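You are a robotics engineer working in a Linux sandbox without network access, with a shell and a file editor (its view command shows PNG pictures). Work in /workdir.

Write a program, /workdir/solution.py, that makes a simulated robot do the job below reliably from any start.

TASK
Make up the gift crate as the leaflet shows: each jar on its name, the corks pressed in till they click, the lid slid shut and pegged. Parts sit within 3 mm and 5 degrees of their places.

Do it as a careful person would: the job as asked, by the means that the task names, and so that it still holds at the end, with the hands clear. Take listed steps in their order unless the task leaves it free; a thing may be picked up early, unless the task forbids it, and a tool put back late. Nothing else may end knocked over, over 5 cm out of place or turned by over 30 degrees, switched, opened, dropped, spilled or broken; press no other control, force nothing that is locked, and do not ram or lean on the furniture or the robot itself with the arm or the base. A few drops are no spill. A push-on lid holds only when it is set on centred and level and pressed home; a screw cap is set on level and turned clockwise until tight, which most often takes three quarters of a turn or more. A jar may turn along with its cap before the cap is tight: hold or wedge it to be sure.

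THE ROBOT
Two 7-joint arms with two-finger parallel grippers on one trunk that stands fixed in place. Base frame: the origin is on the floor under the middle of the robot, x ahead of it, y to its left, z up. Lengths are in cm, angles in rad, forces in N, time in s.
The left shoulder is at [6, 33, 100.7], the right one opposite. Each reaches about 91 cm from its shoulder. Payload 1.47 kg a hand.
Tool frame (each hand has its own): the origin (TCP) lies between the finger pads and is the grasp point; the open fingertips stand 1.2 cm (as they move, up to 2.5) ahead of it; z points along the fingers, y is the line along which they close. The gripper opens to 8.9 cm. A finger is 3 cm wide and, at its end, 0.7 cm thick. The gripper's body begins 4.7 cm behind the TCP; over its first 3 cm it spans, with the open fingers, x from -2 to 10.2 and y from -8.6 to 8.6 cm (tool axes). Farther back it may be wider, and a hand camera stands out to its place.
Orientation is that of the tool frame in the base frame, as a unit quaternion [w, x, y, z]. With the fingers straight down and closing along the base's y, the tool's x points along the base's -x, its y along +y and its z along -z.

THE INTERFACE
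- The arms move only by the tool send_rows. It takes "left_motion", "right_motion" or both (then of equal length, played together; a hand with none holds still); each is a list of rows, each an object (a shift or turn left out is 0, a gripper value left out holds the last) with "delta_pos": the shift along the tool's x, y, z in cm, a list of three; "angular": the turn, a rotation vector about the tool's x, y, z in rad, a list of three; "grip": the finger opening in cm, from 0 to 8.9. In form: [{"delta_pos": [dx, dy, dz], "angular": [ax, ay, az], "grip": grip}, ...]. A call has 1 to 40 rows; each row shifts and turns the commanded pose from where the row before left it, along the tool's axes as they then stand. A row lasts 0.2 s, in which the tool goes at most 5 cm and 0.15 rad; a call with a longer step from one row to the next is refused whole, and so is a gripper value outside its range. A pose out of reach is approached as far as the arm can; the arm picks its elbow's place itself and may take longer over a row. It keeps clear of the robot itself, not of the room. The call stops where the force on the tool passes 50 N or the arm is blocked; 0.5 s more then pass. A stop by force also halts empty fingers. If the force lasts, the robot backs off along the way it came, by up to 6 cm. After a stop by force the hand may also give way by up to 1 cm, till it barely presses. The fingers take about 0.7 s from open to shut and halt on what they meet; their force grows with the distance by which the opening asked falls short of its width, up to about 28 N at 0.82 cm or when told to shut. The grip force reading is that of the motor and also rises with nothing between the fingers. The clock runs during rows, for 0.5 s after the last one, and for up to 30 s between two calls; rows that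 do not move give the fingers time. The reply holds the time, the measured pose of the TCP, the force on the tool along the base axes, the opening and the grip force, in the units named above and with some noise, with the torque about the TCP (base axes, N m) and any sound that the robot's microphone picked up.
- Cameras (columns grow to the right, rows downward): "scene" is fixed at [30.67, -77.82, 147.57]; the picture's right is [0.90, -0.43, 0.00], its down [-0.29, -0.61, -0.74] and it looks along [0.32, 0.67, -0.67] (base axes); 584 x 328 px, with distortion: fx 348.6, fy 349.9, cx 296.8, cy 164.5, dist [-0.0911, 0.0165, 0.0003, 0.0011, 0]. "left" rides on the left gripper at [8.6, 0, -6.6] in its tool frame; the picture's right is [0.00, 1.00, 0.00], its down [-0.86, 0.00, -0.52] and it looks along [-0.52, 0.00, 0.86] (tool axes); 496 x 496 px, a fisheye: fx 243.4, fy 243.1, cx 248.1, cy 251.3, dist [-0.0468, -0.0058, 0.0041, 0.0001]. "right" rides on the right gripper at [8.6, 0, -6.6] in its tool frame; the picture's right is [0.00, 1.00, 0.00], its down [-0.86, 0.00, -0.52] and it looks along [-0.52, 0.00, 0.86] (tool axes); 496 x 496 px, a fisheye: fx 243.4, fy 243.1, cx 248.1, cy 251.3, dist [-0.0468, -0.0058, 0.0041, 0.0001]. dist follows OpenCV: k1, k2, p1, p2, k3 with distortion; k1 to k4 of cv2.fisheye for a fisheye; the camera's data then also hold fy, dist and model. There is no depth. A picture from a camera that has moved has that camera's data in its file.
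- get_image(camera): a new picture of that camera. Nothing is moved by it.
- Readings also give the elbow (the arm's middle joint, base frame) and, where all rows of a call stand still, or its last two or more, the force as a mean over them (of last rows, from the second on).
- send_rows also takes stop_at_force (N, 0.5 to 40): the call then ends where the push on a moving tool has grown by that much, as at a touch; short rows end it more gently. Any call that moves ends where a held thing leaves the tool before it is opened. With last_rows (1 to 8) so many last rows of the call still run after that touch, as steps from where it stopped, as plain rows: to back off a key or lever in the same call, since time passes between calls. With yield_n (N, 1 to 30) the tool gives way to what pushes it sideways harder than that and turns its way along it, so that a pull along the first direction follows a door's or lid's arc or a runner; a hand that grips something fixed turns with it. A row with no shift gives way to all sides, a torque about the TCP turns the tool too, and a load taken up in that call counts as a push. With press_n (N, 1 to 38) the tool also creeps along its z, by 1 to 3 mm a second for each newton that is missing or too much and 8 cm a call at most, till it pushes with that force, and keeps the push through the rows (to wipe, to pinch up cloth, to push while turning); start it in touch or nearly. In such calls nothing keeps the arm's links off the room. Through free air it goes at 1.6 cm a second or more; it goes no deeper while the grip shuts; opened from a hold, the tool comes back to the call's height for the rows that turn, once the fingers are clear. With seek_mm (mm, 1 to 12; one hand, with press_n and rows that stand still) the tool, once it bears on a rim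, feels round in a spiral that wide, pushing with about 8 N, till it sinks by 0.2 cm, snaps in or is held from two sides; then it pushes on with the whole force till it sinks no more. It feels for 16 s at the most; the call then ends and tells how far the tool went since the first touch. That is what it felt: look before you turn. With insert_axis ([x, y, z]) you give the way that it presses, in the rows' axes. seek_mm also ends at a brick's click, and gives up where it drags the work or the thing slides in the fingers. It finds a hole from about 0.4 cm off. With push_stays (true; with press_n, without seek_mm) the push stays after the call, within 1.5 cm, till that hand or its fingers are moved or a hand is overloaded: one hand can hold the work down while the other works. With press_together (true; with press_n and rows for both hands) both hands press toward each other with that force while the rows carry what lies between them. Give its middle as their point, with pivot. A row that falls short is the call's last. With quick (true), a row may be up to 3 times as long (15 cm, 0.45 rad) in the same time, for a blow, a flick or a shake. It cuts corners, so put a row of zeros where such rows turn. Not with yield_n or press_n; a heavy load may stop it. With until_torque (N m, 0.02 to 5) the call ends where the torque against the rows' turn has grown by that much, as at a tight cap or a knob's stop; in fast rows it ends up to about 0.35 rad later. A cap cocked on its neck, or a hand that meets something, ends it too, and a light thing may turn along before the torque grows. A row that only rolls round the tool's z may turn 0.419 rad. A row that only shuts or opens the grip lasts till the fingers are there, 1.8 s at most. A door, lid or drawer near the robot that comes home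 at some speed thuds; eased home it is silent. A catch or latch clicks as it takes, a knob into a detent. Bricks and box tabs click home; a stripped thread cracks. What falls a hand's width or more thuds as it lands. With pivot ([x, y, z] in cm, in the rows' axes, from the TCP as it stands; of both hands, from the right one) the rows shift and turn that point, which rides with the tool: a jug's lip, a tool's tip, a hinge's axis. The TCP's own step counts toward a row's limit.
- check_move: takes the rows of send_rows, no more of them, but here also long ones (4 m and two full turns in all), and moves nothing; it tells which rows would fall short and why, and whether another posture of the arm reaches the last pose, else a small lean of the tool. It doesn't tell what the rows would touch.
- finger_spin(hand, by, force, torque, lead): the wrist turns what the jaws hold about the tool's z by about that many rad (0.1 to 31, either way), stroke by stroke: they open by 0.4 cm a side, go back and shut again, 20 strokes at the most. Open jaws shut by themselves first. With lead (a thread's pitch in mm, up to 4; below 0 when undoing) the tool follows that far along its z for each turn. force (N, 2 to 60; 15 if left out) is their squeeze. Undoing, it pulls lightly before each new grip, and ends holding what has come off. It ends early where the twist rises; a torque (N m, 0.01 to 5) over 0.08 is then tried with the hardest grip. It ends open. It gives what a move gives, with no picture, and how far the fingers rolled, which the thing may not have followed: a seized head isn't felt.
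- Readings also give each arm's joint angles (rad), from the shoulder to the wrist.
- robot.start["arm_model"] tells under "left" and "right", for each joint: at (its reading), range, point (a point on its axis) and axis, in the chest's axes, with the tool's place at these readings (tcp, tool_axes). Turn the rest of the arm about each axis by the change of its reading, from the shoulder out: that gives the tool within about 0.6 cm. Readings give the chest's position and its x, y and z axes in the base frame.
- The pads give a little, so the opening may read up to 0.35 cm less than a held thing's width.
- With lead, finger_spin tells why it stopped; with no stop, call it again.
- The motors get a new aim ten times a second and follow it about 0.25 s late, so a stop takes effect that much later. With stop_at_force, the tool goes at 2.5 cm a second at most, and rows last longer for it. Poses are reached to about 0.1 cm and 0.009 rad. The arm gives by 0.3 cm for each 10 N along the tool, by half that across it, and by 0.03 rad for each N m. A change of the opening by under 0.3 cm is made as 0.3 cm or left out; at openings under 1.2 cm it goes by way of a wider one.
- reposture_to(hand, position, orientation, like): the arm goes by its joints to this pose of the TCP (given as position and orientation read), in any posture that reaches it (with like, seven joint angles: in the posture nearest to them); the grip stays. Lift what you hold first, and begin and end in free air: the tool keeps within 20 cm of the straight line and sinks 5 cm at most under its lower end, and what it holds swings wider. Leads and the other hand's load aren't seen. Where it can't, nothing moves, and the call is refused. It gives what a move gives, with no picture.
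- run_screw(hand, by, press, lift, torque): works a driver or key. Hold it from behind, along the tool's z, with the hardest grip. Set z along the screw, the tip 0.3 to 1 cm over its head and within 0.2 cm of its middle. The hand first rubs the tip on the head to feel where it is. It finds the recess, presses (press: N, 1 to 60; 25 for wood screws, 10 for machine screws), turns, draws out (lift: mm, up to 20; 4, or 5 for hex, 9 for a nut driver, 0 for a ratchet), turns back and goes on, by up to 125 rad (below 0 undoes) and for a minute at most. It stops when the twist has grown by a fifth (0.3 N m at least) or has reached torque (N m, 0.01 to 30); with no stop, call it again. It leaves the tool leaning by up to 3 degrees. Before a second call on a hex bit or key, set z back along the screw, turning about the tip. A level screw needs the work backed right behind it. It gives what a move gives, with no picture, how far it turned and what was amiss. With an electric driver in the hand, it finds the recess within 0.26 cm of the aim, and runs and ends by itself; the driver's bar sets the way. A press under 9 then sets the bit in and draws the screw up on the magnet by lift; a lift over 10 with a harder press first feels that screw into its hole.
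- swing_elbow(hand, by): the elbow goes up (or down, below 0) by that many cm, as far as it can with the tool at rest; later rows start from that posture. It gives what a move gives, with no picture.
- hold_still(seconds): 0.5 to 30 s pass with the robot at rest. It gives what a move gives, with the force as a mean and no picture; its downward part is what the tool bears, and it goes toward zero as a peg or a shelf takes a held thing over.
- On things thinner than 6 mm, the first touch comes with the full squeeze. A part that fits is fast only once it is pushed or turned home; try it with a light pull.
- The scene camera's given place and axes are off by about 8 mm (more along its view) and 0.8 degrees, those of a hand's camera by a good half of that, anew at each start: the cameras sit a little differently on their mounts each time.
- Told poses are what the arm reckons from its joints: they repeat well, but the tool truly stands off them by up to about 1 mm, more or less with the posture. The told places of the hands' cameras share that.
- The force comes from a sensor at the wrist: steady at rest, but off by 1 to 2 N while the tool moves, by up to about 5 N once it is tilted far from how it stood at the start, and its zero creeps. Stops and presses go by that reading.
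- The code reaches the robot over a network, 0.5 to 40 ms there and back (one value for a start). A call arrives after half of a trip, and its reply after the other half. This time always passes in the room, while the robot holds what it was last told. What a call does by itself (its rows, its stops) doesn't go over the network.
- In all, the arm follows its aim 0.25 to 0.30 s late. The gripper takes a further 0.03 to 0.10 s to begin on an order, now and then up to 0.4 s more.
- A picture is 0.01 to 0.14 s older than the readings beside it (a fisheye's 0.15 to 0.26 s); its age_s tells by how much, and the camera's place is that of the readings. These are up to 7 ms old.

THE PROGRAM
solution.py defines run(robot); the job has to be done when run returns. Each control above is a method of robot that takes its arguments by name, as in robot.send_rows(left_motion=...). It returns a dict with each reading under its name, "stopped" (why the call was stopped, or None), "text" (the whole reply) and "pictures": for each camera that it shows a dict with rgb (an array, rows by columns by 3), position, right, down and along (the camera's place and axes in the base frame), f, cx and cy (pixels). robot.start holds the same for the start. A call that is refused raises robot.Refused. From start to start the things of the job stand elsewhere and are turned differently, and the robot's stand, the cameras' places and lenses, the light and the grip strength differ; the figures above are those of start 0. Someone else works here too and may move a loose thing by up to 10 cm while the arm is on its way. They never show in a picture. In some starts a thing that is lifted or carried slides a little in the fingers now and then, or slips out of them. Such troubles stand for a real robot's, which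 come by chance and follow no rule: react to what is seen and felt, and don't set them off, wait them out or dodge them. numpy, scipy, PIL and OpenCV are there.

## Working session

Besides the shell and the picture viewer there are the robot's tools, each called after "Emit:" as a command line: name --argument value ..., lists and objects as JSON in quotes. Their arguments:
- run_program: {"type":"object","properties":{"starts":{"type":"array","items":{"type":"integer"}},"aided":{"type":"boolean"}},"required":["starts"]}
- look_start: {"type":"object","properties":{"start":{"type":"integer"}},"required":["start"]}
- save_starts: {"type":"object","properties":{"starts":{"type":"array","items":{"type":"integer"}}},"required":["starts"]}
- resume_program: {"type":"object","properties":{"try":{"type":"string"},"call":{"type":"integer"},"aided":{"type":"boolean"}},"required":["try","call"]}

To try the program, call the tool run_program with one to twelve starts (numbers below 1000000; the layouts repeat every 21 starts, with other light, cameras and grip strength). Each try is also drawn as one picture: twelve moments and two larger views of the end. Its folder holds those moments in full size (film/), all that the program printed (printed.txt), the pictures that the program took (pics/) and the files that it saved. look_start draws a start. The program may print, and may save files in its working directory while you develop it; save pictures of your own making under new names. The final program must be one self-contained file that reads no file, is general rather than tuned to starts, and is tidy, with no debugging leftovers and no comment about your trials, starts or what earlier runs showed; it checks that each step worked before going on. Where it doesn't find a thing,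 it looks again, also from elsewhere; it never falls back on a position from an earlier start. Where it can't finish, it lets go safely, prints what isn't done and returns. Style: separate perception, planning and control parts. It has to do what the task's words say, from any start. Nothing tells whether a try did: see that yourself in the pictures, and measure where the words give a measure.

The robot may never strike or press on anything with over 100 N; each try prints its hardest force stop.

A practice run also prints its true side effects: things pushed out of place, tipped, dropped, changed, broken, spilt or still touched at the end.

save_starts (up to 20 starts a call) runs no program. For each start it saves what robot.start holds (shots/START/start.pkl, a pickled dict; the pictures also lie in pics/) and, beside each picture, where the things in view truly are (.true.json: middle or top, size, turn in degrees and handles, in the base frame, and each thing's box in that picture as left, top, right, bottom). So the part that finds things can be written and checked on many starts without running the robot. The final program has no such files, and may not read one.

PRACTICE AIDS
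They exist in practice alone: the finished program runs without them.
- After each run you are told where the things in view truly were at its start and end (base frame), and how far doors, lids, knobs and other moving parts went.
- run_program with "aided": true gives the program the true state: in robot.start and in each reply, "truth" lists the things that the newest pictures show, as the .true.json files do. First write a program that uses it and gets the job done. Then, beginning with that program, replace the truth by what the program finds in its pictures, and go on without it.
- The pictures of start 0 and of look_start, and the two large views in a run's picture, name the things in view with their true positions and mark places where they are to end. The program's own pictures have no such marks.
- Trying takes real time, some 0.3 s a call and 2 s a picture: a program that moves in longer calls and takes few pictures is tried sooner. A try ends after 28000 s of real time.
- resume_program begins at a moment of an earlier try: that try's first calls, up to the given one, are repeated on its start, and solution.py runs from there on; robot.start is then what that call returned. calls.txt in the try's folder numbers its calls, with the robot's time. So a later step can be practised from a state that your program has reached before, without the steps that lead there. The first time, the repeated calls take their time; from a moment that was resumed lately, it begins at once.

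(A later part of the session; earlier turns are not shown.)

```bash
cd /workdir && cat src/60_job.py
```

```text
# ======================================================================================
# The job
# ======================================================================================

SET_DOWN_OFFSETS = list(product(np.arange(-0.75, 0.8, 0.25), repeat=2))
CORK_OFFSETS = list(product((-0.15, 0.0, 0.15), repeat=2))
JAR_DEPTHS, CORK_DEPTHS, PEG_DEPTHS = (1.4, 1.1, 0.9, 0.7), (1.0, 0.8, 0.6), (1.2, 1.0, 0.7)
JAR_TOLERANCE = 0.12
TRIES = 6


class Job:
    def __init__(self, robot):
        self.scene = Scene()
        self.crate = self.scene.crate = self.scene.add("crate", CRATE, Frame.upright(70.0, 0.0, TABLE_TOP, -np.pi / 2))
        self.arms = Arms(robot, self.scene)
        self.eyes = Surveyor(self.arms, self.scene)
        self.base = self.crate    # what things are being put into: the crate, and at the end its lid
        self.origin = None        # where the thing in hand was taken from
        self.settled = None       # where the crate stood when it was last found to be within reach

    # ---- taking and leaving ----

    def take(self, thing, plan):
        """Takes a thing as planned, after a last look from just above it; gives the hand."""
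        def clear(by):
            return (thing.frame @ plan.grip).shifted(way * (depth + by))

        hand, pose = self.arms.use(plan.side), thing.frame @ plan.grip
        way = way_out(pose.R)
        depth = np.clip(((thing.frame(thing.shape.hull) - pose(tip_ahead(plan.width) * UP)) @ way).max(), 1.2, 3.0)
        thing.tried_grips.append(pose)
        hand.travel(clear(2.5), plan.opening)
        try:
            need(self.scene.review(hand.look(), thing) or len(thing.tried_grips) > 2,
                 f"the {thing.name} or a neighbour has moved")
            hand.move(clear(1.0), pace=1.0)
            pose, thing.lost = thing.frame @ plan.grip, True
            need(hand.creep(pose, 6.0) or np.linalg.norm(hand.pose.p - pose.p) < 0.2,
                 f"the fingers met something on their way to the {thing.name}")
            need(hand.close_on(plan), f"the fingers did not close on the {thing.name}")
        except Mishap:
            hand.move(clear(2.5), pace=1.0)
            raise
        thing.tried_grips = []
        hand.hold, hand.held_width = plan.grip.inverse(), hand.opening
        hand.hold.p[::2] -= pose.local(hand.pose.p)[::2]
        self.scene.held, self.origin = thing, thing.frame
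        hand.rise(2.0 * (thing is not self.crate), 0.8)
        return hand

    def leave(self, hand, slack=RELEASE_SLACK, carrier=None, rise=3.0):
        thing, hand.hold, self.scene.held = self.scene.held, None, None
        thing.set(thing.frame, carrier)
        hand.grip(hand.opening + slack)
        hand.rise(rise)

    def set_down(self, hand, frame):
        """Stands what the hand holds on the table or in its stand."""
        thing = self.scene.held
        hand.travel(frame.raised(3.0) @ hand.hold.inverse())
        if thing.shape.stand and frame.tilt < 0.01:
            self.eyes.check_hold(hand)
        pose = frame @ hand.hold.inverse()
        hand.move(pose.raised(3.0), pace=1.0)
        if hand.creep(pose.raised(0.4), 3.0):
            hand.creep(pose.raised(-0.4), 3.0, 0.1)
        self.leave(hand, GRASP_SLACK)
        thing.set(frame)

    def lay_out(self, hand, frame):
        """Lets go of a thing on the open table, where it may settle otherwise than it was held."""
        thing = self.scene.held
        self.set_down(hand, frame)
        thing.lost = True

    def put_back(self, hand):
        self.arms.use(hand.side)
        pose = self.origin @ hand.hold.inverse()
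        if within_reach(hand.side, pose.p, pose.R, 3.0):
            return self.set_down(hand, self.origin)
        hold = Option(0.0, hand.side, grip=hand.hold.inverse(), width=hand.opening, opening=hand.opening + GRASP_SLACK)
        self.lay_out(hand, need(plan_layout(self.scene, self.scene.held, hold), "the table is crowded"))

    def hand_over(self, giver, pinch, plan):
        """Passes what one hand holds out to the other; gives the other."""
        thing, taker = self.scene.held, self.arms.other(giver)
        pose = thing.frame @ plan.grip
        taker.travel(pose.shifted(-7.0 * pose.R[:, 2]), plan.opening)
        try:
            need(taker.creep(pose, 4.0, 0.4) and taker.close_on(plan), f"the {thing.name} could not be passed over")
        except Mishap:
            taker.back_off(7.0)
            raise
        giver.hold = None
        giver.grip(pinch.opening)
        giver.back_off(7.0)
        taker.hold, taker.held_width = plan.grip.inverse(), taker.opening
        self.origin = thing.home if thing.stand else plan.journey[-1]
        giver.park()
        return taker

    def retrieve(self, thing, options):
        """Gets a thing, however it lies, into a hand by one of the options; gives the hand and the option.

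        Failing that it only gets the thing out into the open, and gives nothing.
        """
        plan = plan_taking(self.scene, thing, options)
        if plan:
            return self.take(thing, plan), plan
        pinches = plan_pinches(self.scene, thing)
        handover = plan_handover(thing.shape, pinches, options)
        if handover:
            pinch, plan, meeting = handover
            giver = self.take(thing, pinch)
            giver.travel(meeting @ pinch.grip)
            return self.hand_over(giver, pinch, plan), plan
        for pinch in pinches[:20]:
            frame = plan_layout(self.scene, thing, pinch)
            if frame:
                self.lay_out(self.take(thing, pinch), frame)
                return None, None
        way = plan_shove(self.scene, thing)
        need(way is not None, f"no way to get at the {thing.name}")
        try:
            self.shove(thing, way, 0.0)
        finally:
            thing.lost = True
        return None, None

    def aim(self, hand, place):
        """The tool's pose that has what it holds at a place in the crate."""
        return self.base.frame @ place @ hand.hold.inverse()

    def hover(self, hand, place, check_hold=True):
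        """Brings what the hand holds over a place in the crate, following the crate if it has moved."""
        for _ in range(3):
            hand.travel(self.aim(hand, place))
            if self.scene.track(hand.look(), self.base):
                if check_hold:
                    self.eyes.check_hold(hand)
                return hand.move(self.aim(hand, place), pace=1.0)
            self.eyes.locate(self.crate, hand)
            self.arms.use(hand.side)
        raise Mishap("the crate can't be made out")

    def lower(self, hand, place, force):
        """Lowers what the hand holds onto a place till it bears; gives how far above the place it stays."""
        if hand.creep(self.aim(hand, place.raised(0.5)), force, 0.3):
            hand.creep(self.aim(hand, place.raised(-0.3)), force, 0.1)
        return self.above(hand, place)

    def above(self, hand, place):
        return hand.pose.p[2] - self.aim(hand, place).p[2]

    # ---- round things ----

    def fetch(self, thing, foot, depths, offsets=((0.0, 0.0),), max_drop=0.0):
        """Takes a round thing that is to go to a foot in the crate; gives the hand and where to let go.

        One that has fallen over, or that no hand can bring there at once, is first stood on the table.
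        """
        scene = self.scene
        for _ in range(5):
            self.eyes.locate(thing)
            target = Berth(scene, thing, self.base.frame @ Frame(foot), thing.shape.width + RELEASE_SLACK, (0.25, 0.12),
                           offsets, max_drop)
            if thing.upright:
                thing.set(Frame(thing.frame.p))
                plan, halfway = plan_move(scene, thing, target, depths)
                hand, plan = (self.take(thing, plan), plan) if plan else self.retrieve(thing, [])
            else:
                halfway = thing.shape is not PEG
                if halfway:
                    spots = need(free_spots(scene, thing, MIDDLE + (3.0, 8.0, 0.0), 3.6), "the table is crowded")
                    target = source_berth(scene, thing, Frame(spots[0]))
                hand, plan = self.retrieve(thing, round_options(target, depths))
            if hand and not halfway:
                return hand, self.base.frame.inverse() @ plan.journey[-1]
            if hand:
                self.set_down(hand, plan.journey[-1])
        raise Mishap(f"the {thing.name} could not be brought over")

    def shove(self, thing, way, opening):
        """Draws a thing along a way with the fingertips on its top."""
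        hand = self.bear_on(thing, opening, way)
        hand.press(4.0, 1.0, way)
        hand.rise(3.0)

    def bear_on(self, thing, opening, way=0.0 * UP):
        """Sets the fingertips of a hand on a thing's top; gives the hand."""
        plan = need(plan_press(self.scene, thing, opening, way), f"no way to get at the {thing.name}")
        hand = self.arms.use(plan.side)
        hand.travel(plan.pose.raised(3.0), grip=opening)
        need(not hand.creep(plan.pose.raised(0.7), 3.0) or not hand.creep(plan.pose.raised(-0.5), 3.0, 0.1),
             f"the {thing.name} is not under the fingers")
        return hand

    def measure_jar(self, jar):
        """Sees where a jar stands in the crate; gives the thing that makes its top."""
        scene = self.scene
        cork = scene.cork_on(jar)
        for back, yaw in ((6.0, None), (8.0, 0.6), (8.0, -0.6)):
            hand = self.arms.nearer(self.crate.frame.p * (1, 0, 0) + (0, 4 - jar.local.p[0], 0))
            view = hand.look_at(jar.frame.p, 20.0, yaw, back)
            if not scene.track(view, self.crate):
                self.eyes.locate(self.crate)
            elif scene.track(view, cork or jar, 1.1):
                jar.local = Frame((*(cork or jar).local.p[:2], FLOOR))
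                return cork or jar
        raise Mishap(f"the {jar.name} is not seen in its cell")

    # ---- the steps ----

    def wake(self):
        for hand in self.arms.hands.values():
            hand.reposture(PARKED[hand.side])

    def bring_crate_near(self):
        self.eyes.locate(self.crate)
        plan = plan_drag(self.scene)
        if plan:
            hand = self.take(self.crate, plan)
            hand.creep(plan.journey[-1] @ hand.hold.inverse(), 15.0, 0.5, 0.02)
            self.leave(hand, 1.2)
            self.crate.set(Frame.upright(*self.crate.frame.p[:2], TABLE_TOP, self.crate.frame.yaw))
            self.eyes.locate(self.crate, hand)
        self.settled = self.crate.frame

    def crate_strayed(self):
        return self.settled and np.abs(self.crate.frame(CRATE.underside) - self.settled(CRATE.underside)).max() > 1.5

    def in_guides(self, hand, down):
        """Lowers the divider in hand; tells whether it went all the way with both its ends in line."""
        if self.lower(hand, down, 6.0) > 0.3:
            return False
        self.scene.track(hand.look(), self.crate)
        divider = self.scene.held
        return np.abs((self.crate.frame @ down).local(divider.frame(divider.shape.underside))[:, 1]).max() < 0.5

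    def fit_divider(self, shape, seat):
        divider = min(self.scene.loose(shape), key=lambda thing: thing.upright and not thing.lost)
        self.eyes.locate(divider)
        hand, plan = self.retrieve(divider, divider_options(self.scene, divider, seat))
        need(hand, f"the {divider.name} had to be got into the open")
        above, askew, square, down = (self.crate.frame.inverse() @ frame for frame in plan.journey)
        for _ in range(3):
            self.hover(hand, above)
            if hand.creep(self.aim(hand, askew), 3.0, 0.4) and hand.creep(self.aim(hand, square), 10.0):
                self.scene.track(hand.look(), self.crate)
                hand.move(self.aim(hand, square), pace=1.0)
                if self.in_guides(hand, down):
                    self.leave(hand, 1.3, self.crate)
                    divider.local = down
                    return
            hand.rise(-self.above(hand, above), 0.5)
        raise Mishap(f"the {divider.name} did not go down its guides")

    def pack_jar(self, name):
        jar = self.scene.of(JARS[name])[0]
        if jar.lost:
            self.eyes.locate(jar)
        if jar.upright and np.linalg.norm(jar.frame.p - self.crate.frame(CELLS[name])) < 1.6:
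            return jar.set(jar.frame, self.crate)
        hand, place = self.fetch(jar, CELLS[name], JAR_DEPTHS, SET_DOWN_OFFSETS, 0.45)
        for failed in (False, True, True):
            self.hover(hand, place.raised(RIM + 0.9 - FLOOR), failed)
            if hand.creep(self.aim(hand, place.raised(1.2)), 5.0, 0.5):
                hand.move(self.aim(hand, place.raised(1.0)), pace=1.0)
                hand.creep(self.aim(hand, place.raised(-0.1 if place.p[2] < FLOOR + 0.1 else 0.0)), 3.0, 0.12)
                self.leave(hand, carrier=self.crate, rise=4.0)
                jar.local = Frame((*place.p[:2], FLOOR))
                return
        raise Mishap(f"the {jar.name} caught on its way in")

    def centre_jar(self, name):
        """The fingers leave no room to set a jar down in the middle of every cell, so it is drawn there by its top."""
        jar = self.scene.of(JARS[name])[0]
        drag = way = np.zeros(3)
        for count in range(5):
            top = self.measure_jar(jar)
            lag, way = drag - way, self.crate.frame(CELLS[name]) - jar.frame.p
            if np.linalg.norm(way) < JAR_TOLERANCE * (1 + 0.2 * count):
                return
            drag = way + (np.clip(lag + 0.7 * way, -0.3, 0.3) if count else 0.1 * unit(way))
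            self.shove(top, drag, 2.4)
        raise Mishap(f"the {jar.name} stays off its name")

    def set_cork(self, name):
        cork, jar = self.scene.loose(CORK)[0], self.scene.of(JARS[name])[0]
        seat = jar.local.p + UP * (OPEN_HEIGHT - CORK_PLUG + 0.15)
        hand, place = self.fetch(cork, seat, CORK_DEPTHS, CORK_OFFSETS)
        for failed in (False, True, True):
            self.hover(hand, place.raised(4.2), failed)
            hand.creep(self.aim(hand, place.raised(1.2)), 5.0, 0.5)
            if self.lower(hand, place, 6.0) < 0.35:
                self.leave(hand, carrier=self.crate)
                cork.local = Frame(seat)
                return
        self.put_back(hand)
        self.centre_jar(name)
        raise Mishap(f"the cork does not enter the {jar.name}")

    def press_cork(self, name):
        jar = self.scene.of(JARS[name])[0]
        cork = self.measure_jar(jar)
        hand = self.bear_on(cork, 0.0)
        heard = hand.clicks
        for force in (20.0, 30.0, 37.0):
            hand.press(force)
            if hand.clicks > heard:
                break
        hand.rise(3.0)
        need(hand.clicks > heard, f"the cork of the {jar.name} did not click")
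        cork.local = jar.local.raised(OPEN_HEIGHT - CORK_PLUG)

    def brace(self, hand):
        """Stands shut fingers just behind the crate's high end, so that it can't slide away from the lid."""
        def pose():
            tips = self.crate.frame((CRATE.plan[:, 0].min() - FINGER_THICK - 0.25, 0.0, 4.7))
            touch = plan_touch(hand.side, tips, self.crate.frame.yaw + np.pi / 2)
            return need(touch, "the crate's end is out of reach")

        need(self.scene.track(hand.look_at(self.crate.frame.p, 24.0), self.crate), "the crate has moved")
        hand.travel(pose().raised(5.0), grip=0.0)
        need(hand.creep(pose(), 4.0, 0.5), "the fingers met something behind the crate")

    def start_lid(self):
        """Lays the lid's leading edge on the crate's low end and feeds it into the grooves till they carry it."""
        def along(out, up):
            return self.aim(hand, LID_SHUT.shifted((out, 0.0, up)))

        lid = self.scene.of(LID)[0]
        self.eyes.locate(self.crate)
        self.eyes.locate(lid)
        hand = self.take(lid, need(plan_lid(self.scene, lid), "no way to bring the lid to the crate"))
        for sink in (0.05, 0.3, -0.15):
            hand.travel(along(LID_TRAVEL + 2.0, 0.7))
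            self.eyes.check_hold(hand)
            self.brace(self.arms.other(hand))
            hand.move(along(LID_TRAVEL + 2.0, 0.7), pace=1.0)
            if hand.creep(along(LID_TRAVEL - 1.3, 0.7), 3.0, 0.2):
                hand.creep(along(LID_TRAVEL - 1.3, -sink), 4.0, 0.1)
                entered = hand.creep(along(LID_TRAVEL - 4.0, -sink), 4.0, 0.15)
                if entered and hand.creep(along(LID_TRAVEL - 9.0, 0.0), 5.0):
                    self.leave(hand, 1.2, self.crate)
                    lid.local = LID_SHUT.shifted((LID_TRAVEL - 9.0, 0.0, 0.0))
                    return
            hand.creep(along(LID_TRAVEL + 2.0, 0.0), 10.0)
        raise Mishap("the lid does not enter its grooves")

    def shut_lid(self):
        """Pushes the lid home with one finger; ungripped, it follows its grooves without wedging."""
        lid = self.scene.of(LID)[0]
        for _ in range(3):
            self.eyes.locate(self.crate, self.arms.hands["right"])
            view = self.arms.hands["right"].look_at(lid.frame((2.0, 0, 0)), 20.0)
            self.scene.track(view, self.crate)
            need(self.scene.track(view, lid), "the lid is not in its grooves")
            out = lid.local.p[0] - LID_SHUT.p[0]
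            if out < 0.15:
                self.base = lid
                return
            plan = need(plan_lid(self.scene, lid), "no way to get at the lid")
            hand = self.arms.hands[plan.side]
            self.brace(self.arms.other(hand))
            start, end = (self.crate.frame @ LID_SHUT.shifted((x, 0.0, 0.2)) @ plan.grip for x in (out, -1.6))
            hand.travel(start.raised(3.0), grip=plan.opening)
            need(hand.creep(start), "the fingers met something on their way to the lid")
            for _ in range(4):
                hand.creep(end, 7.0, 0.5)
                left = (hand.pose.p - end.p) @ self.crate.frame.R[:, 0]
                hand.move(end.shifted((left + 0.6) * self.crate.frame.R[:, 0]), pace=0.5)
                if left < 1.0:
                    break
            lid.local = LID_SHUT.shifted((max(0.0, left - 0.7), 0.0, 0.0))
            hand.rise(3.0)
            self.arms.use(hand.side)
        raise Mishap("the lid does not shut")

    def insert_peg(self, hand, place):
        for _ in range(3):
            self.hover(hand, place.raised(PEG_SHANK + 1.2))
            if self.lower(hand, place, 4.0) > PEG_SHANK - 0.6:
                hand.press(10.0, seek_mm=5.0)
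            if 0.3 < self.above(hand, place) < PEG_SHANK - 0.6:
                hand.press(10.0, 1.0 + 1.5 * self.above(hand, place))
            if self.above(hand, place) < 0.9:
                return self.leave(hand, 0.8)
            hand.rise(PEG_SHANK + 1.2 - self.above(hand, place), 0.5)
        raise Mishap("the peg does not go into its hole")

    def set_peg(self, hole):
        peg, foot = self.scene.loose(PEG)[0], np.array([BAR_X, hole[1], BAR_TOP - PEG_SHANK])
        self.insert_peg(*self.fetch(peg, foot, PEG_DEPTHS))
        peg.set(Frame(self.base.frame(foot)))
        hand = self.bear_on(peg, 0.0)
        hand.press(10.0, 1.0)
        proud = hand.pose(hand.points())[:, 2].min() - peg.frame.p[2] - PEG_HEIGHT
        hand.rise(3.0)
        need(proud < 0.25, "the peg is not home")
        peg.set(peg.frame, self.crate)

    def steps(self):
        """The leaflet's steps in order, as (what it is, method, arguments)."""
        steps = [("getting ready", self.wake)]
        steps += [(f"calibrating the {side} camera", self.eyes.calibrate, side) for side in SIDES[::-1]]
        steps += [("finding the parts", self.eyes.survey), ("bringing the crate within reach", self.bring_crate_near),
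                  ("the long divider", self.fit_divider, LONG_DIVIDER, Frame((0, 0, FLOOR)))]
        seats = [Frame.upright(k * PITCH, 0, FLOOR, np.pi / 2) for k in (-1, 0, 1)]
        steps += [(f"short divider {k + 1}", self.fit_divider, SHORT_DIVIDER, seat) for k, seat in enumerate(seats)]
        steps += [("bringing the crate within reach", self.bring_crate_near)]
        for name in CELLS:
            steps += [(f"the {name} jar", step, name) for step in (self.pack_jar, self.centre_jar)]
        for name in FRONT_ROW:
            steps += [(f"the {name} jar's cork", step, name) for step in (self.set_cork, self.press_cork)]
        steps += [("the last check of the jars", self.centre_jar, name) for name in CELLS]
        steps += [("the lid", self.start_lid), ("the lid", self.shut_lid)]
        return steps + [(f"peg {k + 1}", self.set_peg, hole) for k, hole in enumerate(HOLES)]

    def let_go(self):
        """Puts back what is in a hand, and takes both hands out of the way."""
        for hand in sorted(self.arms.hands.values(), key=lambda hand: hand.hold is not None):
            if hand.hold:
                self.put_back(hand)
            hand.park()

    def attempt(self, what, step, *arguments):
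        """Tries a step several times; tells whether it worked."""
        for count in range(TRIES + 1):
            try:
                if count:
                    self.let_go()
                if count == TRIES:
                    break
                if self.crate_strayed():
                    self.bring_crate_near()
                step(*arguments)
                return True
            except Exception as mishap:    # whatever it is, the hands have to be cleared
                print(f"Trouble with {what}: {mishap}.")
        return False

    def run(self):
        steps = self.steps()
        while steps and self.attempt(*steps[0]):
            steps.pop(0)
        self.attempt("clearing the hands", self.let_go)
        undone = ", ".join(dict.fromkeys(what for what, *_ in steps))
        print(f"Not done: {undone}." if steps else "The crate is made up.")


def run(robot):
    Job(robot).run()
```

Emit:
run_program --starts '[20,103]'

```text
start 20: the program ran to its end; ended at 1561 s after 761 calls; force stops 0; side effects: none; picture: runs/036_start20/film.png
truly, at the start (base frame, cm): gift crate middle [71.8, -6.4, 77.7], turned -92.0 degrees; long divider middle [56.8, -2.1, 76.2], turned -87.0 degrees; short divider middle [58.6, -26.6, 76.2], turned -6.0 degrees; short divider middle [58.1, -31.0, 76.2], turned -6.0 degrees; short divider middle [57.6, -35.3, 76.2], turned -6.0 degrees; pesto jar middle [85.3, 29.7, 76.6], turned -72.0 degrees; olive jar middle [78.3, 33.7, 76.6], turned -98.0 degrees; pepper jar middle [84.0, 13.8, 76.6], turned -110.0 degrees; honey jar middle [75.7, 15.3, 76.6], turned -89.0 degrees; salt jar middle [66.1, 38.5, 76.1], turned -114.0 degrees; chilli jar middle [78.5, 26.2, 76.1], turned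 -107.0 degrees; juniper jar middle [66.1, 24.9, 76.1], turned -108.0 degrees; saffron jar middle [68.4, 13.9, 76.1], turned -98.0 degrees; sliding lid middle [75.3, -36.7, 75.0], turned -88.0 degrees; lid peg middle [53.9, -44.0, 76.6], turned -107.0 degrees; lid peg middle [57.7, -45.2, 76.6], turned -107.0 degrees
truly, at the end (base frame, cm): gift crate middle [60.3, -6.8, 78.8], turned -92.0 degrees; long divider middle [60.1, -6.3, 77.4], turned -92.0 degrees; short divider middle [59.9, -12.7, 77.4], turned -2.0 degrees; short divider middle [60.4, 0.0, 77.4], turned -2.0 degrees; short divider middle [60.1, -6.4, 77.4], turned -2.0 degrees; pesto jar middle [64.2, 3.0, 77.7], turned -33.0 degrees; olive jar middle [63.6, -3.2, 77.8], turned -116.0 degrees; pepper jar middle [63.7, -9.8, 77.7], turned -125.0 degrees; honey jar middle [63.3, -16.2, 77.8], turned -122.0 degrees; salt jar middle [58.0, 3.5, 78.1], turned -163.0 degrees; chilli jar middle [57.5, -3.3, 78.1], turned -112.0 degrees; juniper jar middle [56.9, -9.6, 78.2], turned -103.0 degrees; sliding lid middle [59.5, -30.3, 82.2], turned -94.0 degrees; lid peg middle [53.9, -44.0, 76.6], turned -107.0 degrees; lid peg middle [57.7, -45.2, 76.6], turned -107.0 degrees; cork middle [57.0, -16.1, 80.5], turned -141.0 degrees
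Trouble with bringing the crate within reach: the crate or a neighbour has moved.
Trouble with the lid: the crate has moved.
Trouble with the lid: the lid slipped out of the fingers.
Trouble with the lid: a wood part is nowhere to be seen.
Trouble with the lid: a wood part is nowhere to be seen.
Trouble with the lid: a wood part is nowhere to be seen.
Trouble with the lid: a wood part is nowhere to be seen.
Not done: the lid, peg 1, peg 2.

start 103: the program ran to its end; ended at 1293 s after 606 calls; force stops 0; side effects: none; picture: runs/036_start103/film.png
truly, at the start (base frame, cm): gift crate middle [69.2, -6.4, 77.7], turned -87.0 degrees; long divider middle [55.9, -6.7, 76.2], turned -81.0 degrees; short divider middle [57.9, -25.0, 76.2], turned 1.0 degrees; short divider middle [57.9, -29.4, 76.2], turned 1.0 degrees; short divider middle [58.0, -33.8, 76.2], turned 1.0 degrees; pesto jar middle [82.7, 33.2, 76.6], turned -93.0 degrees; olive jar middle [74.3, 32.1, 76.6], turned -73.0 degrees; pepper jar middle [75.1, 23.8, 76.6], turned -110.0 degrees; honey jar middle [75.5, 15.1, 76.6], turned -116.0 degrees; salt jar middle [76.4, 41.0, 76.1], turned -85.0 degrees; chilli jar middle [67.0, 33.4, 76.1], turned -108.0 degrees; juniper jar middle [67.1, 23.0, 76.1], turned -90.0 degrees; saffron jar middle [66.6, 13.7, 76.1], turned -85.0 degrees; sliding lid middle [80.6, -39.2, 75.0], turned -87.0 degrees; lid peg middle [58.2, -48.8, 76.6], turned -80.0 degrees; lid peg middle [62.1, -48.1, 76.6], turned -80.0 degrees
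truly, at the end (base frame, cm): gift crate middle [69.1, -6.1, 77.7], turned -87.0 degrees; sliding lid middle [69.2, -6.5, 81.4], turned -87.0 degrees; lid peg middle [65.7, -19.5, 81.5], turned -62.0 degrees; lid peg middle [73.7, -19.1, 81.4], turned -70.0 degrees; peg block middle [60.2, -48.4, 75.3], turned 10.0 degrees; divider rack middle [57.9, -29.5, 74.8], turned 0.0 degrees; divider rest middle [55.8, -6.7, 74.8], turned -81.0 degrees
The crate is made up.
```

View /workdir/runs/036_start20/film.png

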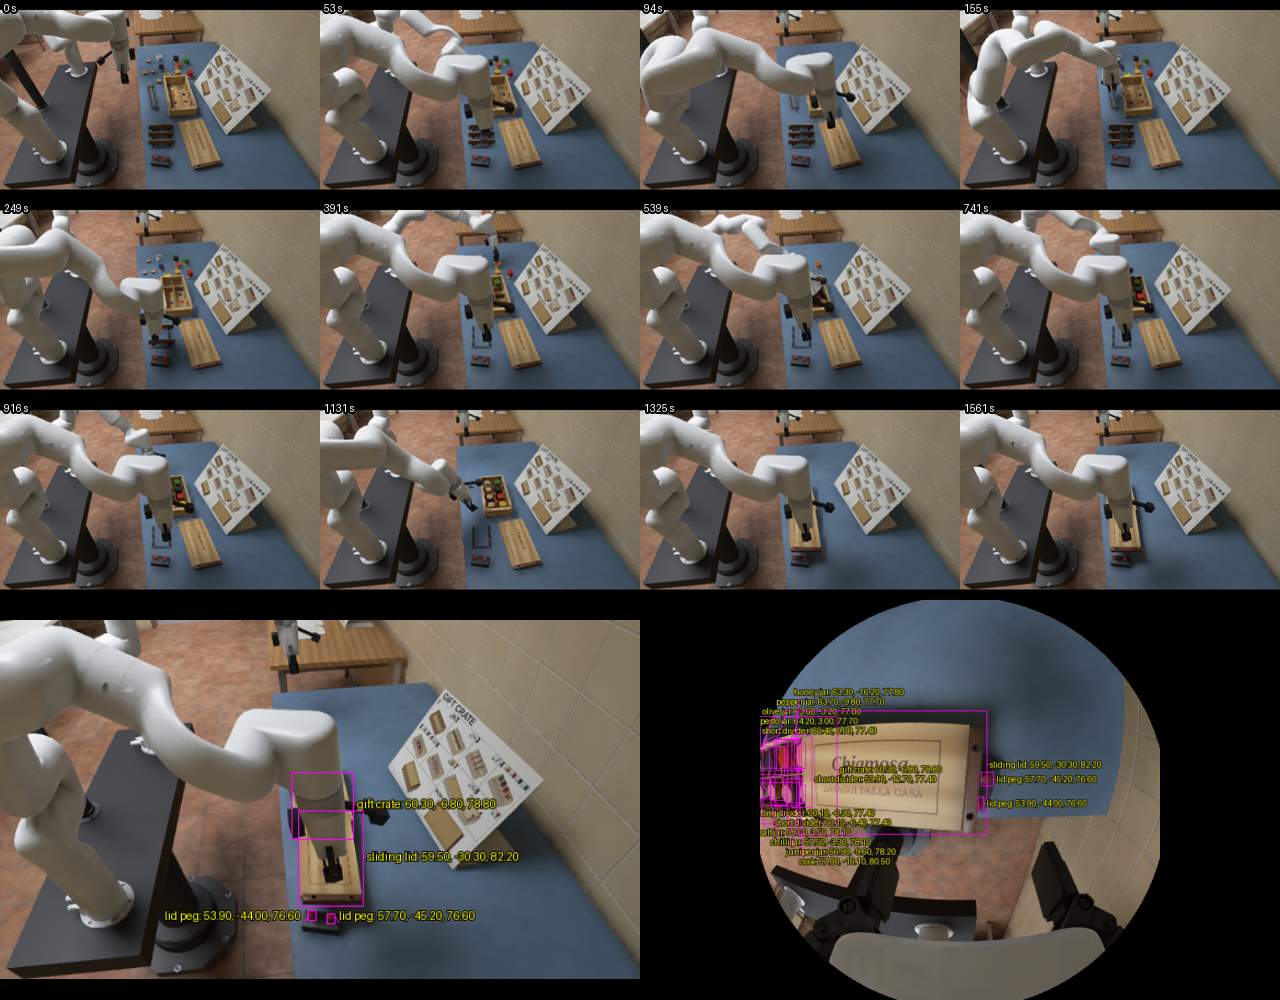

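```bash
cd /workdir && ls runs/036_start20 runs/036_start20/film; ls runs/036_start20/pics | tail -100 | grep png | tr '\n' ' '; tail -190 runs/036_start20/calls.txt | cut -c1-170 | head -120
```

```text
runs/036_start20:
calls.txt
film
film.png
pics
printed.txt
solution.py

runs/036_start20/film:
00_0s.png
01_53s.png
02_94s.png
03_155s.png
04_249s.png
05_391s.png
06_539s.png
07_741s.png
08_916s.png
09_1131s.png
10_1325s.png
11_1561s.png
701_right.png 703_right.png 706_left.png 708_left.png 710_left.png 713_right.png 715_right.png 718_left.png 720_left.png 723_right.png 726_right.png 728_right.png 732_left.png 734_left.png 736_left.png 739_right.png 741_right.png 744_left.png 746_left.png 749_right.png 751_right.png 753_right.png 756_left.png 758_left.png 760_left.png 763_right.png 765_right.png 768_left.png 770_left.png 773_right.png 777_right.png 779_right.png 782_left.png 784_left.png 786_left.png 789_right.png 791_right.png 794_left.png 796_left.png 799_right.png 801_right.png 803_right.png 806_left.png 808_left.png 810_left.png 813_right.png 815_right.png 818_left.png 821_left.png 824_right.png 572 1217.6 s get_image
573 1220.7 s send_rows
574 1220.7 s get_image
575 1223.5 s send_rows
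576 1223.5 s get_image
577 1227.4 s send_rows
578 1229.6 s send_rows
579 1229.6 s get_image
580 1233.1 s send_rows
581 1233.1 s get_image
582 1235.7 s send_rows
583 1237.7 s send_rows
584 1237.8 s get_image
585 1240.7 s send_rows
586 1240.7 s get_image
587 1243.6 s send_rows
588 1245.6 s send_rows
589 1245.6 s get_image
590 1250.0 s send_rows
591 1250.0 s get_image
592 1252.6 s send_rows
593 1252.6 s get_image
594 1257.1 s send_rows
595 1260.7 s send_rows
596 1260.7 s get_image
597 1263.5 s send_rows
598 1263.5 s get_image
599 1266.5 s send_rows
600 1266.5 s get_image
601 1270.1 s send_rows
602 1272.7 s send_rows
603 1272.7 s get_image
604 1276.0 s send_rows
605 1276.1 s get_image
606 1279.1 s send_rows
607 1281.7 s send_rows
608 1281.8 s get_image
609 1284.7 s send_rows
610 1284.7 s get_image
611 1287.8 s send_rows
612 1290.4 s send_rows
613 1290.4 s get_image
614 1294.0 s send_rows
615 1297.2 s send_rows
616 1297.2 s get_image
617 1299.9 s send_rows
618 1300.0 s get_image
619 1304.3 s send_rows
620 1307.7 s send_rows
621 1307.8 s get_image
622 1310.5 s send_rows
623 1310.5 s get_image
624 1313.4 s send_rows
625 1313.5 s get_image
626 1317.4 s send_rows
627 1319.6 s send_rows
628 1319.6 s get_image
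629 1322.7 s send_rows
630 1322.7 s get_image
631 1325.4 s send_rows
632 1327.4 s send_rows
633 1327.4 s get_image
634 1330.3 s send_rows
635 1330.3 s get_image
636 1333.2 s send_rows
637 1335.2 s send_rows
638 1335.3 s get_image
639 1339.7 s send_rows
640 1339.7 s get_image
641 1342.3 s send_rows
642 1342.4 s get_image
643 1346.6 s send_rows
644 1350.2 s send_rows
645 1350.2 s get_image
646 1353.0 s send_rows
647 1353.0 s get_image
648 1355.7 s send_rows
649 1355.7 s get_image
650 1359.2 s send_rows
651 1361.8 s send_rows
652 1361.9 s get_image
653 1365.0 s send_rows
654 1365.1 s get_image
655 1368.0 s send_rows
656 1370.6 s send_rows
657 1370.7 s get_image
658 1373.6 s send_rows
659 1373.6 s get_image
660 1376.7 s send_rows
661 1379.3 s send_rows
662 1379.3 s get_image
663 1383.0 s send_rows
664 1386.2 s send_rows
665 1386.2 s get_image
666 1388.9 s send_rows
667 1388.9 s get_image
668 1393.2 s send_rows
669 1396.6 s send_rows
670 1396.6 s get_image
671 1399.6 s send_rows
672 1399.6 s get_image
673 1402.4 s send_rows
674 1402.5 s get_image
675 1406.4 s send_rows
676 1408.6 s send_rows
677 1408.7 s get_image
678 1412.0 s send_rows
679 1412.1 s get_image
680 1414.6 s send_rows
681 1416.6 s send_rows
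682 1416.7 s get_image
683 1419.5 s send_rows
684 1419.6 s get_image
685 1422.3 s send_rows
686 1424.3 s send_rows
687 1424.4 s get_image
688 1428.6 s send_rows
689 1428.7 s get_image
690 1431.2 s send_rows
691 1431.2 s get_image
```

```bash
cd /workdir && cat dev/show.py | head -30; sed -n 440,545p runs/036_start20/calls.txt | awk '{printf "%s %s %s | ", $1,$2,$4} END {print ""}'; ls runs/036_start20/pics | grep png | sed -n 150,260p | tr '\n' ' '; cat runs/036_start20/printed.txt
```

```text
import sys,cv2,numpy as np,glob
# usage: show.py out scale cols rot files...
out,scale,cols,rot=sys.argv[1],float(sys.argv[2]),int(sys.argv[3]),int(sys.argv[4])
ims=[]
for f in sys.argv[5:]:
    im=cv2.imread(f)
    if rot: im=im[::-1,::-1].copy()
    im=cv2.resize(im,None,fx=scale,fy=scale,interpolation=cv2.INTER_CUBIC)
    cv2.putText(im,f.split('/')[-1][:-4],(5,18),0,0.6,(0,255,255),2); ims.append(im)
H=max(i.shape[0] for i in ims);W=max(i.shape[1] for i in ims)
ims=[cv2.copyMakeBorder(i,0,H-i.shape[0],0,W-i.shape[1],0) for i in ims]
while len(ims)%cols: ims.append(ims[0]*0)
cv2.imwrite(out,np.vstack([np.hstack(ims[j:j+cols]) for j in range(0,len(ims),cols)]))
440 933.6 send_rows | 441 935.6 send_rows | 442 940.0 send_rows | 443 943.2 send_rows | 444 943.2 get_image | 445 945.6 send_rows | 446 948.4 send_rows | 447 951.4 send_rows | 448 954.0 send_rows | 449 955.9 send_rows | 450 957.7 send_rows | 451 960.9 send_rows | 452 963.1 send_rows | 453 963.2 get_image | 454 965.4 send_rows | 455 965.4 get_image | 456 967.2 send_rows | 457 970.0 send_rows | 458 971.6 send_rows | 459 973.6 send_rows | 460 980.6 send_rows | 461 980.6 get_image | 462 982.2 send_rows | 463 984.8 send_rows | 464 986.6 send_rows | 465 989.6 send_rows | 466 991.2 send_rows | 467 993.1 send_rows | 468 994.3 send_rows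 | 469 998.7 send_rows | 470 1001.5 send_rows | 471 1001.6 get_image | 472 1004.0 send_rows | 473 1006.8 send_rows | 474 1010.0 send_rows | 475 1012.6 send_rows | 476 1014.6 send_rows | 477 1016.4 send_rows | 478 1019.4 send_rows | 479 1022.8 send_rows | 480 1022.8 get_image | 481 1024.8 send_rows | 482 1024.8 get_image | 483 1028.7 send_rows | 484 1032.3 send_rows | 485 1035.1 send_rows | 486 1038.3 send_rows | 487 1041.3 send_rows | 488 1043.3 send_rows | 489 1044.5 send_rows | 490 1048.1 send_rows | 491 1051.7 send_rows | 492 1051.7 get_image | 493 1055.5 send_rows | 494 1058.8 send_rows | 495 1058.8 get_image | 496 1060.8 send_rows | 497 1060.8 get_image | 498 1063.2 send_rows | 499 1065.9 send_rows | 500 1069.2 send_rows | 501 1072.2 send_rows | 502 1074.2 send_rows | 503 1075.4 send_rows | 504 1077.6 send_rows | 505 1077.6 get_image | 506 1080.6 send_rows | 507 1084.0 send_rows | 508 1084.0 get_image | 509 1086.6 send_rows | 510 1089.4 send_rows | 511 1092.7 send_rows | 512 1095.9 send_rows | 513 1097.9 send_rows | 514 1099.1 send_rows | 515 1101.5 send_rows | 516 1101.5 get_image | 517 1103.4 send_rows | 518 1103.5 get_image | 519 1106.0 send_rows | 520 1108.8 send_rows | 521 1111.8 send_rows | 522 1114.9 send_rows | 523 1116.9 send_rows | 524 1118.1 send_rows | 525 1120.3 send_rows | 526 1121.5 send_rows | 527 1121.5 get_image | 528 1125.3 send_rows | 529 1128.5 send_rows | 530 1128.5 get_image | 531 1130.6 send_rows | 532 1130.6 get_image | 533 1133.0 send_rows | 534 1133.0 get_image | 535 1136.2 send_rows | 536 1136.3 get_image | 537 1138.9 send_rows | 538 1138.9 get_image | 539 1140.8 send_rows | 540 1143.6 send_rows | 541 1145.0 send_rows | 542 1147.0 send_rows | 543 1150.4 send_rows | 544 1150.4 get_image | 545 1154.9 send_rows | 
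681_left.png 683_left.png 685_left.png 688_right.png 690_right.png 694_left.png 696_left.png 699_right.png 701_right.png 703_right.png 706_left.png 708_left.png 710_left.png 713_right.png 715_right.png 718_left.png 720_left.png 723_right.png 726_right.png 728_right.png 732_left.png 734_left.png 736_left.png 739_right.png 741_right.png 744_left.png 746_left.png 749_right.png 751_right.png 753_right.png 756_left.png 758_left.png 760_left.png 763_right.png 765_right.png 768_left.png 770_left.png 773_right.png 777_right.png 779_right.png 782_left.png 784_left.png 786_left.png 789_right.png 791_right.png 794_left.png 796_left.png 799_right.png 801_right.png 803_right.png 806_left.png 808_left.png 810_left.png 813_right.png 815_right.png 818_left.png 821_left.png 824_right.png Trouble with bringing the crate within reach: the crate or a neighbour has moved.
Trouble with the lid: the crate has moved.
Trouble with the lid: the lid slipped out of the fingers.
Trouble with the lid: a wood part is nowhere to be seen.
Trouble with the lid: a wood part is nowhere to be seen.
Trouble with the lid: a wood part is nowhere to be seen.
Trouble with the lid: a wood part is nowhere to be seen.
Not done: the lid, peg 1, peg 2.
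```

```bash
cd /workdir && cat src/55_survey.py && cat src/35_scene.py
```

```text
# ======================================================================================
# Looking around: moves the cameras and keeps the scene up to date
# ======================================================================================

LOOKOUTS = [("right", 70, -5), ("right", 57, -6), ("right", 58, -32), ("right", 76, -36), ("right", 58, -46),
            ("left", 58, 18), ("left", 74, 20), ("left", 62, 34), ("left", 80, 34), ("left", 84, 8)]


def lookouts_near(point):
    return sorted(LOOKOUTS, key=lambda lookout: np.hypot(*(np.array(lookout[1:]) - point[:2])))


class Surveyor:
    def __init__(self, arms, scene):
        self.arms, self.scene = arms, scene
        self.views = {}

    def find(self, shape, near, count=1, yaw=0.0):
        """Frames of things of a shape, looked for from one lookout after another, the nearest first."""
        yaws = (0.0,) if shape.round else yaw + np.radians(np.arange(-45, 46, 2.5))
        for turned_by, (side, x, y) in product((None, 0.7), lookouts_near(near)):
            key, point = (turned_by, side, x, y), np.array([x, y, TABLE_TOP])
            if key not in self.views:
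                self.views[key] = self.arms.use(side).look_at(point, 27.0 if shape.radius > 13 else 24.0, turned_by)
            for frame in self.scene.spot(self.views[key], shape, point, 17.0, yaws, count):
                yield frame
                count -= 1
            if not count:
                return
        raise Mishap(f"a {shape.colour} part is nowhere to be seen")

    def seek(self, thing, point):
        """Looks at a point from several sides; gives the likeliest pose of a lost thing near it, and its score."""
        scene, hand = self.scene, self.arms.nearer(point)
        ahead = bearing(hand.side, point)
        views = [hand.look_at(point, 20.0)] + [hand.look_at(point, 17.0, ahead + yaw, 7.0) for yaw in (-1.5, 0.0, 1.5)]
        for other in scene.resting():
            if other.shape.round and np.linalg.norm(other.frame.p - point) < 12:
                scene.track(views[0], other, 1.0)
        return scene.search(views, thing, point)

    def find_fallen(self, thing):
        """Finds a thing that may lie any way up, beginning where it was lost."""
        last, best = thing.middle, (0.0, None)
        for place in [last] + [(x, y) for _, x, y in lookouts_near(last)]:
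            point = np.r_[place[:2], TABLE_TOP + 2.5]
            for _ in range(3):
                score, frame = self.seek(thing, point)
                point, before = frame(thing.shape.sketch.middle), point
                if score < 0.08 or np.linalg.norm(point - before) < 5.0:
                    break
            best = max(best, (score, frame), key=lambda found: found[0])
            if best[0] > 0.17:
                break
        need(best[0] > 0.08, f"the {thing.name} is nowhere to be seen")
        thing.set(best[1])

    def glance(self, thing, hand=None):
        """Looks at a thing from above, and notes whether it or a neighbour has gone."""
        hand = self.arms.use(hand.side) if hand else self.arms.nearer(thing.frame.p)
        self.scene.review(hand.look_at(thing.frame.p, 22.0), thing)

    def locate(self, thing, hand=None):
        """Makes sure where a thing is, and finds again whatever has gone from its place."""
        scene, crate = self.scene, self.scene.crate
        if not thing.lost:
            self.glance(thing, hand)
        if not crate.lost and not scene.held and any(other.lost for other in scene.things):
            self.glance(crate)
        if crate.lost:
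            self.views = {}
            scene.lose_around_crate()
            crate.set(next(self.find(CRATE, crate.frame.p, 1, crate.frame.yaw)))
            scene.lose_around_crate()
        for other in scene.things:
            if other.lost and not scene.held:
                self.find_fallen(other)

    def check_hold(self, hand):
        """Sees whether what a hand carries has slid in its fingers; only the lid shows well to its own camera."""
        thing, blockers = self.scene.held, self.scene.solids()
        if thing.shape is LID:
            view = hand.look()
        else:
            watcher = self.arms.other(hand)
            pose = side_viewpoint(self.scene, watcher.side, hand.pose, thing.frame.p)
            if not pose:
                return
            view = watcher.look(pose, WIDE_OPEN)
            blockers += [solid.placed(hand.pose).grown(0.15) for solid in gripper_solids(hand.opening)]
        fit = fit_held(view, thing.shape, thing.frame, hand.pose, blockers)
        slide = np.linalg.norm(fit.frame(thing.shape.underside) - thing.frame(thing.shape.underside), axis=1).max()
        if fit.share > 0.6 and fit.doubt[2] < 0.05 and slide > 0.25:
            hand.hold = hand.pose.inverse() @ fit.frame
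            thing.set(fit.frame)

    def calibrate(self, side):
        """Finds how the camera sits on the hand, and how high the hand truly is over the table."""
        hand, crate = self.arms.use(side), self.scene.crate
        yaws, views, frames = np.radians(np.arange(-140, -39, 3)), [], []
        for k in range(6):
            poses = calibration_poses(side, crate.frame.p + UP)
            view = hand.look(poses[k - 1]) if k else hand.look_at(crate.frame.p, 28.0)
            for _, frame in search(view, CRATE, TABLE_TOP, crate.frame.p, 12.0 if k else 20.0, yaws):
                fit = fit_floating(view, frame)
                if fit.share > 0.75 and fit.count > 150:
                    views, frames = views + [view], frames + [fit.frame]
                    crate.set(Frame.upright(*fit.frame.p[:2], TABLE_TOP, fit.frame.yaw))
        need(len(views) >= 5, "the crate is in too few views")
        _, frame, share = calibrate(views, frames)
        need(share > 0.7, "the crate moved between the views")
        touch = need(plan_touch(side, frame((0.0, -6.8, RIM)), frame.yaw + np.pi / 2), "the crate is out of reach")
        touch = touch.shifted(touch.R[:, 0] * 1.5 * (touch.R[2, 0] > 0.01))
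        hand.travel(touch.raised(2.0), grip=0.0)
        felt = hand.creep(touch.raised(0.5)) and not hand.creep(touch.raised(-0.6), 3.0, 0.08)
        table = frame.p[2] + hand.pose.p[2] - touch.p[2]
        hand.move(touch.raised(3.0))
        need(felt, "the crate's rim is not where it was seen")
        hand.mount_error, frame, share = calibrate(views, [frame] * len(views), table)
        hand.height_error += table - TABLE_TOP
        hand.aimed = hand.pose
        crate.set(Frame.upright(*frame.p[:2], TABLE_TOP, frame.yaw))

    def survey(self):
        """Finds the leaflet, which is in the arms' way, and every part of the kit."""
        scene, self.views = self.scene, {}
        scene.things, scene.fixtures = [scene.crate], []
        for height, yaw in ((30.0, 0.0), (34.0, -0.4), (26.0, 0.4)):
            foot = find_leaflet(self.arms.use("left").look_at(scene.crate.frame.p, height, yaw, 1.0))
            if foot:
                scene.fixtures = [solid.placed(foot) for solid in leaflet_solids()]
                break
        names = sorted(CELLS, key=lambda name: name == "salt")    # glare can make any jar look white
        parts = [(f"{name} jar", JARS[name], (76 if name in BACK_ROW else 70, 24), 1, 0.0) for name in names]
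        parts += [("cork", CORK, (58, 22), 4, 0.0), ("lid", LID, (76, -36), 1, -np.pi / 2),
                  ("long divider", LONG_DIVIDER, (57, -6), 1, -np.pi / 2),
                  ("short divider", SHORT_DIVIDER, (58, -32), 3, 0.0), ("peg", PEG, (58, -46), 2, 0.0)]
        for name, shape, near, count, yaw in parts:
            for frame in self.find(shape, near, count, yaw):
                scene.add(name, shape, frame)


class Thing:
    """A part of the kit and where it was last seen; once packed, it rides with the crate."""

    def __init__(self, name, shape, frame):
        self.name, self.shape = name, shape
        self.tried_grips = []    # tool poses from which it has not been got
        self.stand_at(frame)

    @property
    def packed(self):
        return self.carrier is not None

    @property
    def frame(self):
        return self.carrier.frame @ self.local if self.packed else self.local

    @property
    def upright(self):
        return self.frame.tilt < 0.01

    @property
    def middle(self):
        return self.frame(self.shape.sketch.middle)

    def set(self, frame, carrier=None):
        self.carrier, self.lost = carrier, False
        self.local = carrier.frame.inverse() @ frame if carrier else frame

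    def stand_at(self, frame):
        """Notes that it was found upright, in its stand if it has one."""
        self.set(frame)
        self.home, self.stand = frame, [solid.placed(frame) for solid in self.shape.stand]

    def eluded(self, pose):
        return any(np.linalg.norm(pose.p - other.p) < 0.8 and abs(pose.R[:, 1] @ other.R[:, 1]) > 0.98
                   for other in self.tried_grips)

    def solids(self):
        return [solid.placed(self.frame) for solid in self.shape.solids]


class Scene:
    """What is known of the table: the kit's parts and what else stands on it."""

    def __init__(self):
        self.things, self.fixtures = [], []
        self.crate = self.held = None

    def add(self, name, shape, frame):
        self.things.append(Thing(name, shape, frame))
        return self.things[-1]

    def of(self, *shapes):
        return [thing for thing in self.things if thing.shape in shapes]

    def loose(self, *shapes):
        return [thing for thing in self.of(*shapes) if not thing.packed]

    def resting(self, without=None):
        return [thing for thing in self.things if thing not in (without, self.held) and not thing.lost]

    def solids(self, without=None):
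        stands = [solid for thing in self.things for solid in thing.stand]
        return self.fixtures + stands + [solid for thing in self.resting(without) for solid in thing.solids()]

    def search(self, views, thing, centre):
        """How sure the views are that a lost thing lies near a point, any way up, and its frame."""
        stands = [solid for other in self.things for solid in other.stand]
        known = [(solid, ("label", "salt")) for solid in self.fixtures] + [(solid, ("olive",)) for solid in stands]
        known += [(solid, (other.shape.colour, "label")) for other in self.resting(thing) for solid in other.solids()]
        score, frame = find_anywhere(views, thing.shape, known, stands + self.fixtures, centre)
        on_leaflet = any(solid.gap(frame(thing.shape.hull)).min() < 0.5 for solid in self.fixtures)
        return score * (0.5 if on_leaflet else 1.0), frame    # its drawings look much like the parts

    def cork_on(self, jar):
        return next((cork for cork in self.of(CORK)
                     if cork.packed and np.linalg.norm((cork.frame.p - jar.frame.p)[:2]) < 1.5), None)

    def spot(self, view, shape, centre, reach, yaws, count=1):
        """Where things of a shape that are lost or not known yet stand in a view, the surest first."""
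        riders = [thing for thing in self.resting() if thing.packed and thing.carrier.lost]
        others = [thing for thing in self.resting() if thing not in riders]
        blockers = [solid for thing in others for solid in thing.solids()]
        found = []
        for score, frame in search(view, shape, TABLE_TOP + shape.lift, centre, reach, yaws, count + 2, blockers):
            if len(found) == count or score < shape.min_score:
                break
            if shape is not CRATE and any(crowds(shape, frame, other) for other in others):
                continue
            if shape in JARS.values() and jar_colour(view, frame, shape) != shape.colour:
                continue
            load = [solid.placed(frame @ thing.local) for thing in riders for solid in thing.shape.solids]
            fit = fit_standing(view, shape, frame, 0.6, blockers + load)
            if fit.share > 0.6 and fit.doubt[:2].max() < 0.2:
                found.append(fit.frame)
        return found

    def lose_around_crate(self):
        """Loose things in the crate or in its way can't be counted on to have stayed when it has moved."""
        for thing in self.resting(self.crate):
            thing.lost = not thing.packed and crowds(CRATE, self.crate.frame, thing)

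    def track(self, view, thing, reach=0.6):
        """Fits a thing anew near where it was; tells whether the view shows it there."""
        blockers = self.solids(thing) + (self.held.solids() if self.held else [])
        fit = fit_standing(view, thing.shape, thing.frame, reach, blockers)
        sure = fit.share > 0.62 and fit.count >= 15 and fit.doubt[:2].max() < (0.05 if thing is self.crate else 0.2)
        unmoved = fit.hidden or (fit.share > 0.45 and np.linalg.norm(fit.frame.p - thing.frame.p) < 0.2)
        if sure:
            thing.set(fit.frame, thing.carrier)
        return sure or (unmoved and not thing.packed and thing.shape not in (CRATE, LID))

    def review(self, view, thing):
        """Tracks a thing and notes what the view shows to be gone from its place; tells whether all is still there."""
        thing.lost = not self.track(view, thing)
        near = [other for other in self.resting(thing) if np.linalg.norm(other.frame.p - view.eye.p) < 35]
        gone = [other for other in near if not other.packed and other.shape.width > 1
                and is_gone(view, other.shape, other.frame, self.solids(other))]
        for other in gone:
            other.lost = True
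        return not (thing.lost or gone)


def footprint(shape, frame):
    plan = shape.plan + np.sign(shape.plan) * (0.0, 0.8 * (shape.width < 1))
    return frame(np.c_[plan, np.zeros(len(plan))])[:, :2].astype(np.float32)


def crowds(shape, frame, thing):
    """Whether a shape at this frame would share its place with a thing."""
    plans = footprint(shape, frame), footprint(thing.shape, thing.frame)
    return cv2.intersectConvexConvex(*plans)[0] > 0.25 * min(map(cv2.contourArea, plans))
```

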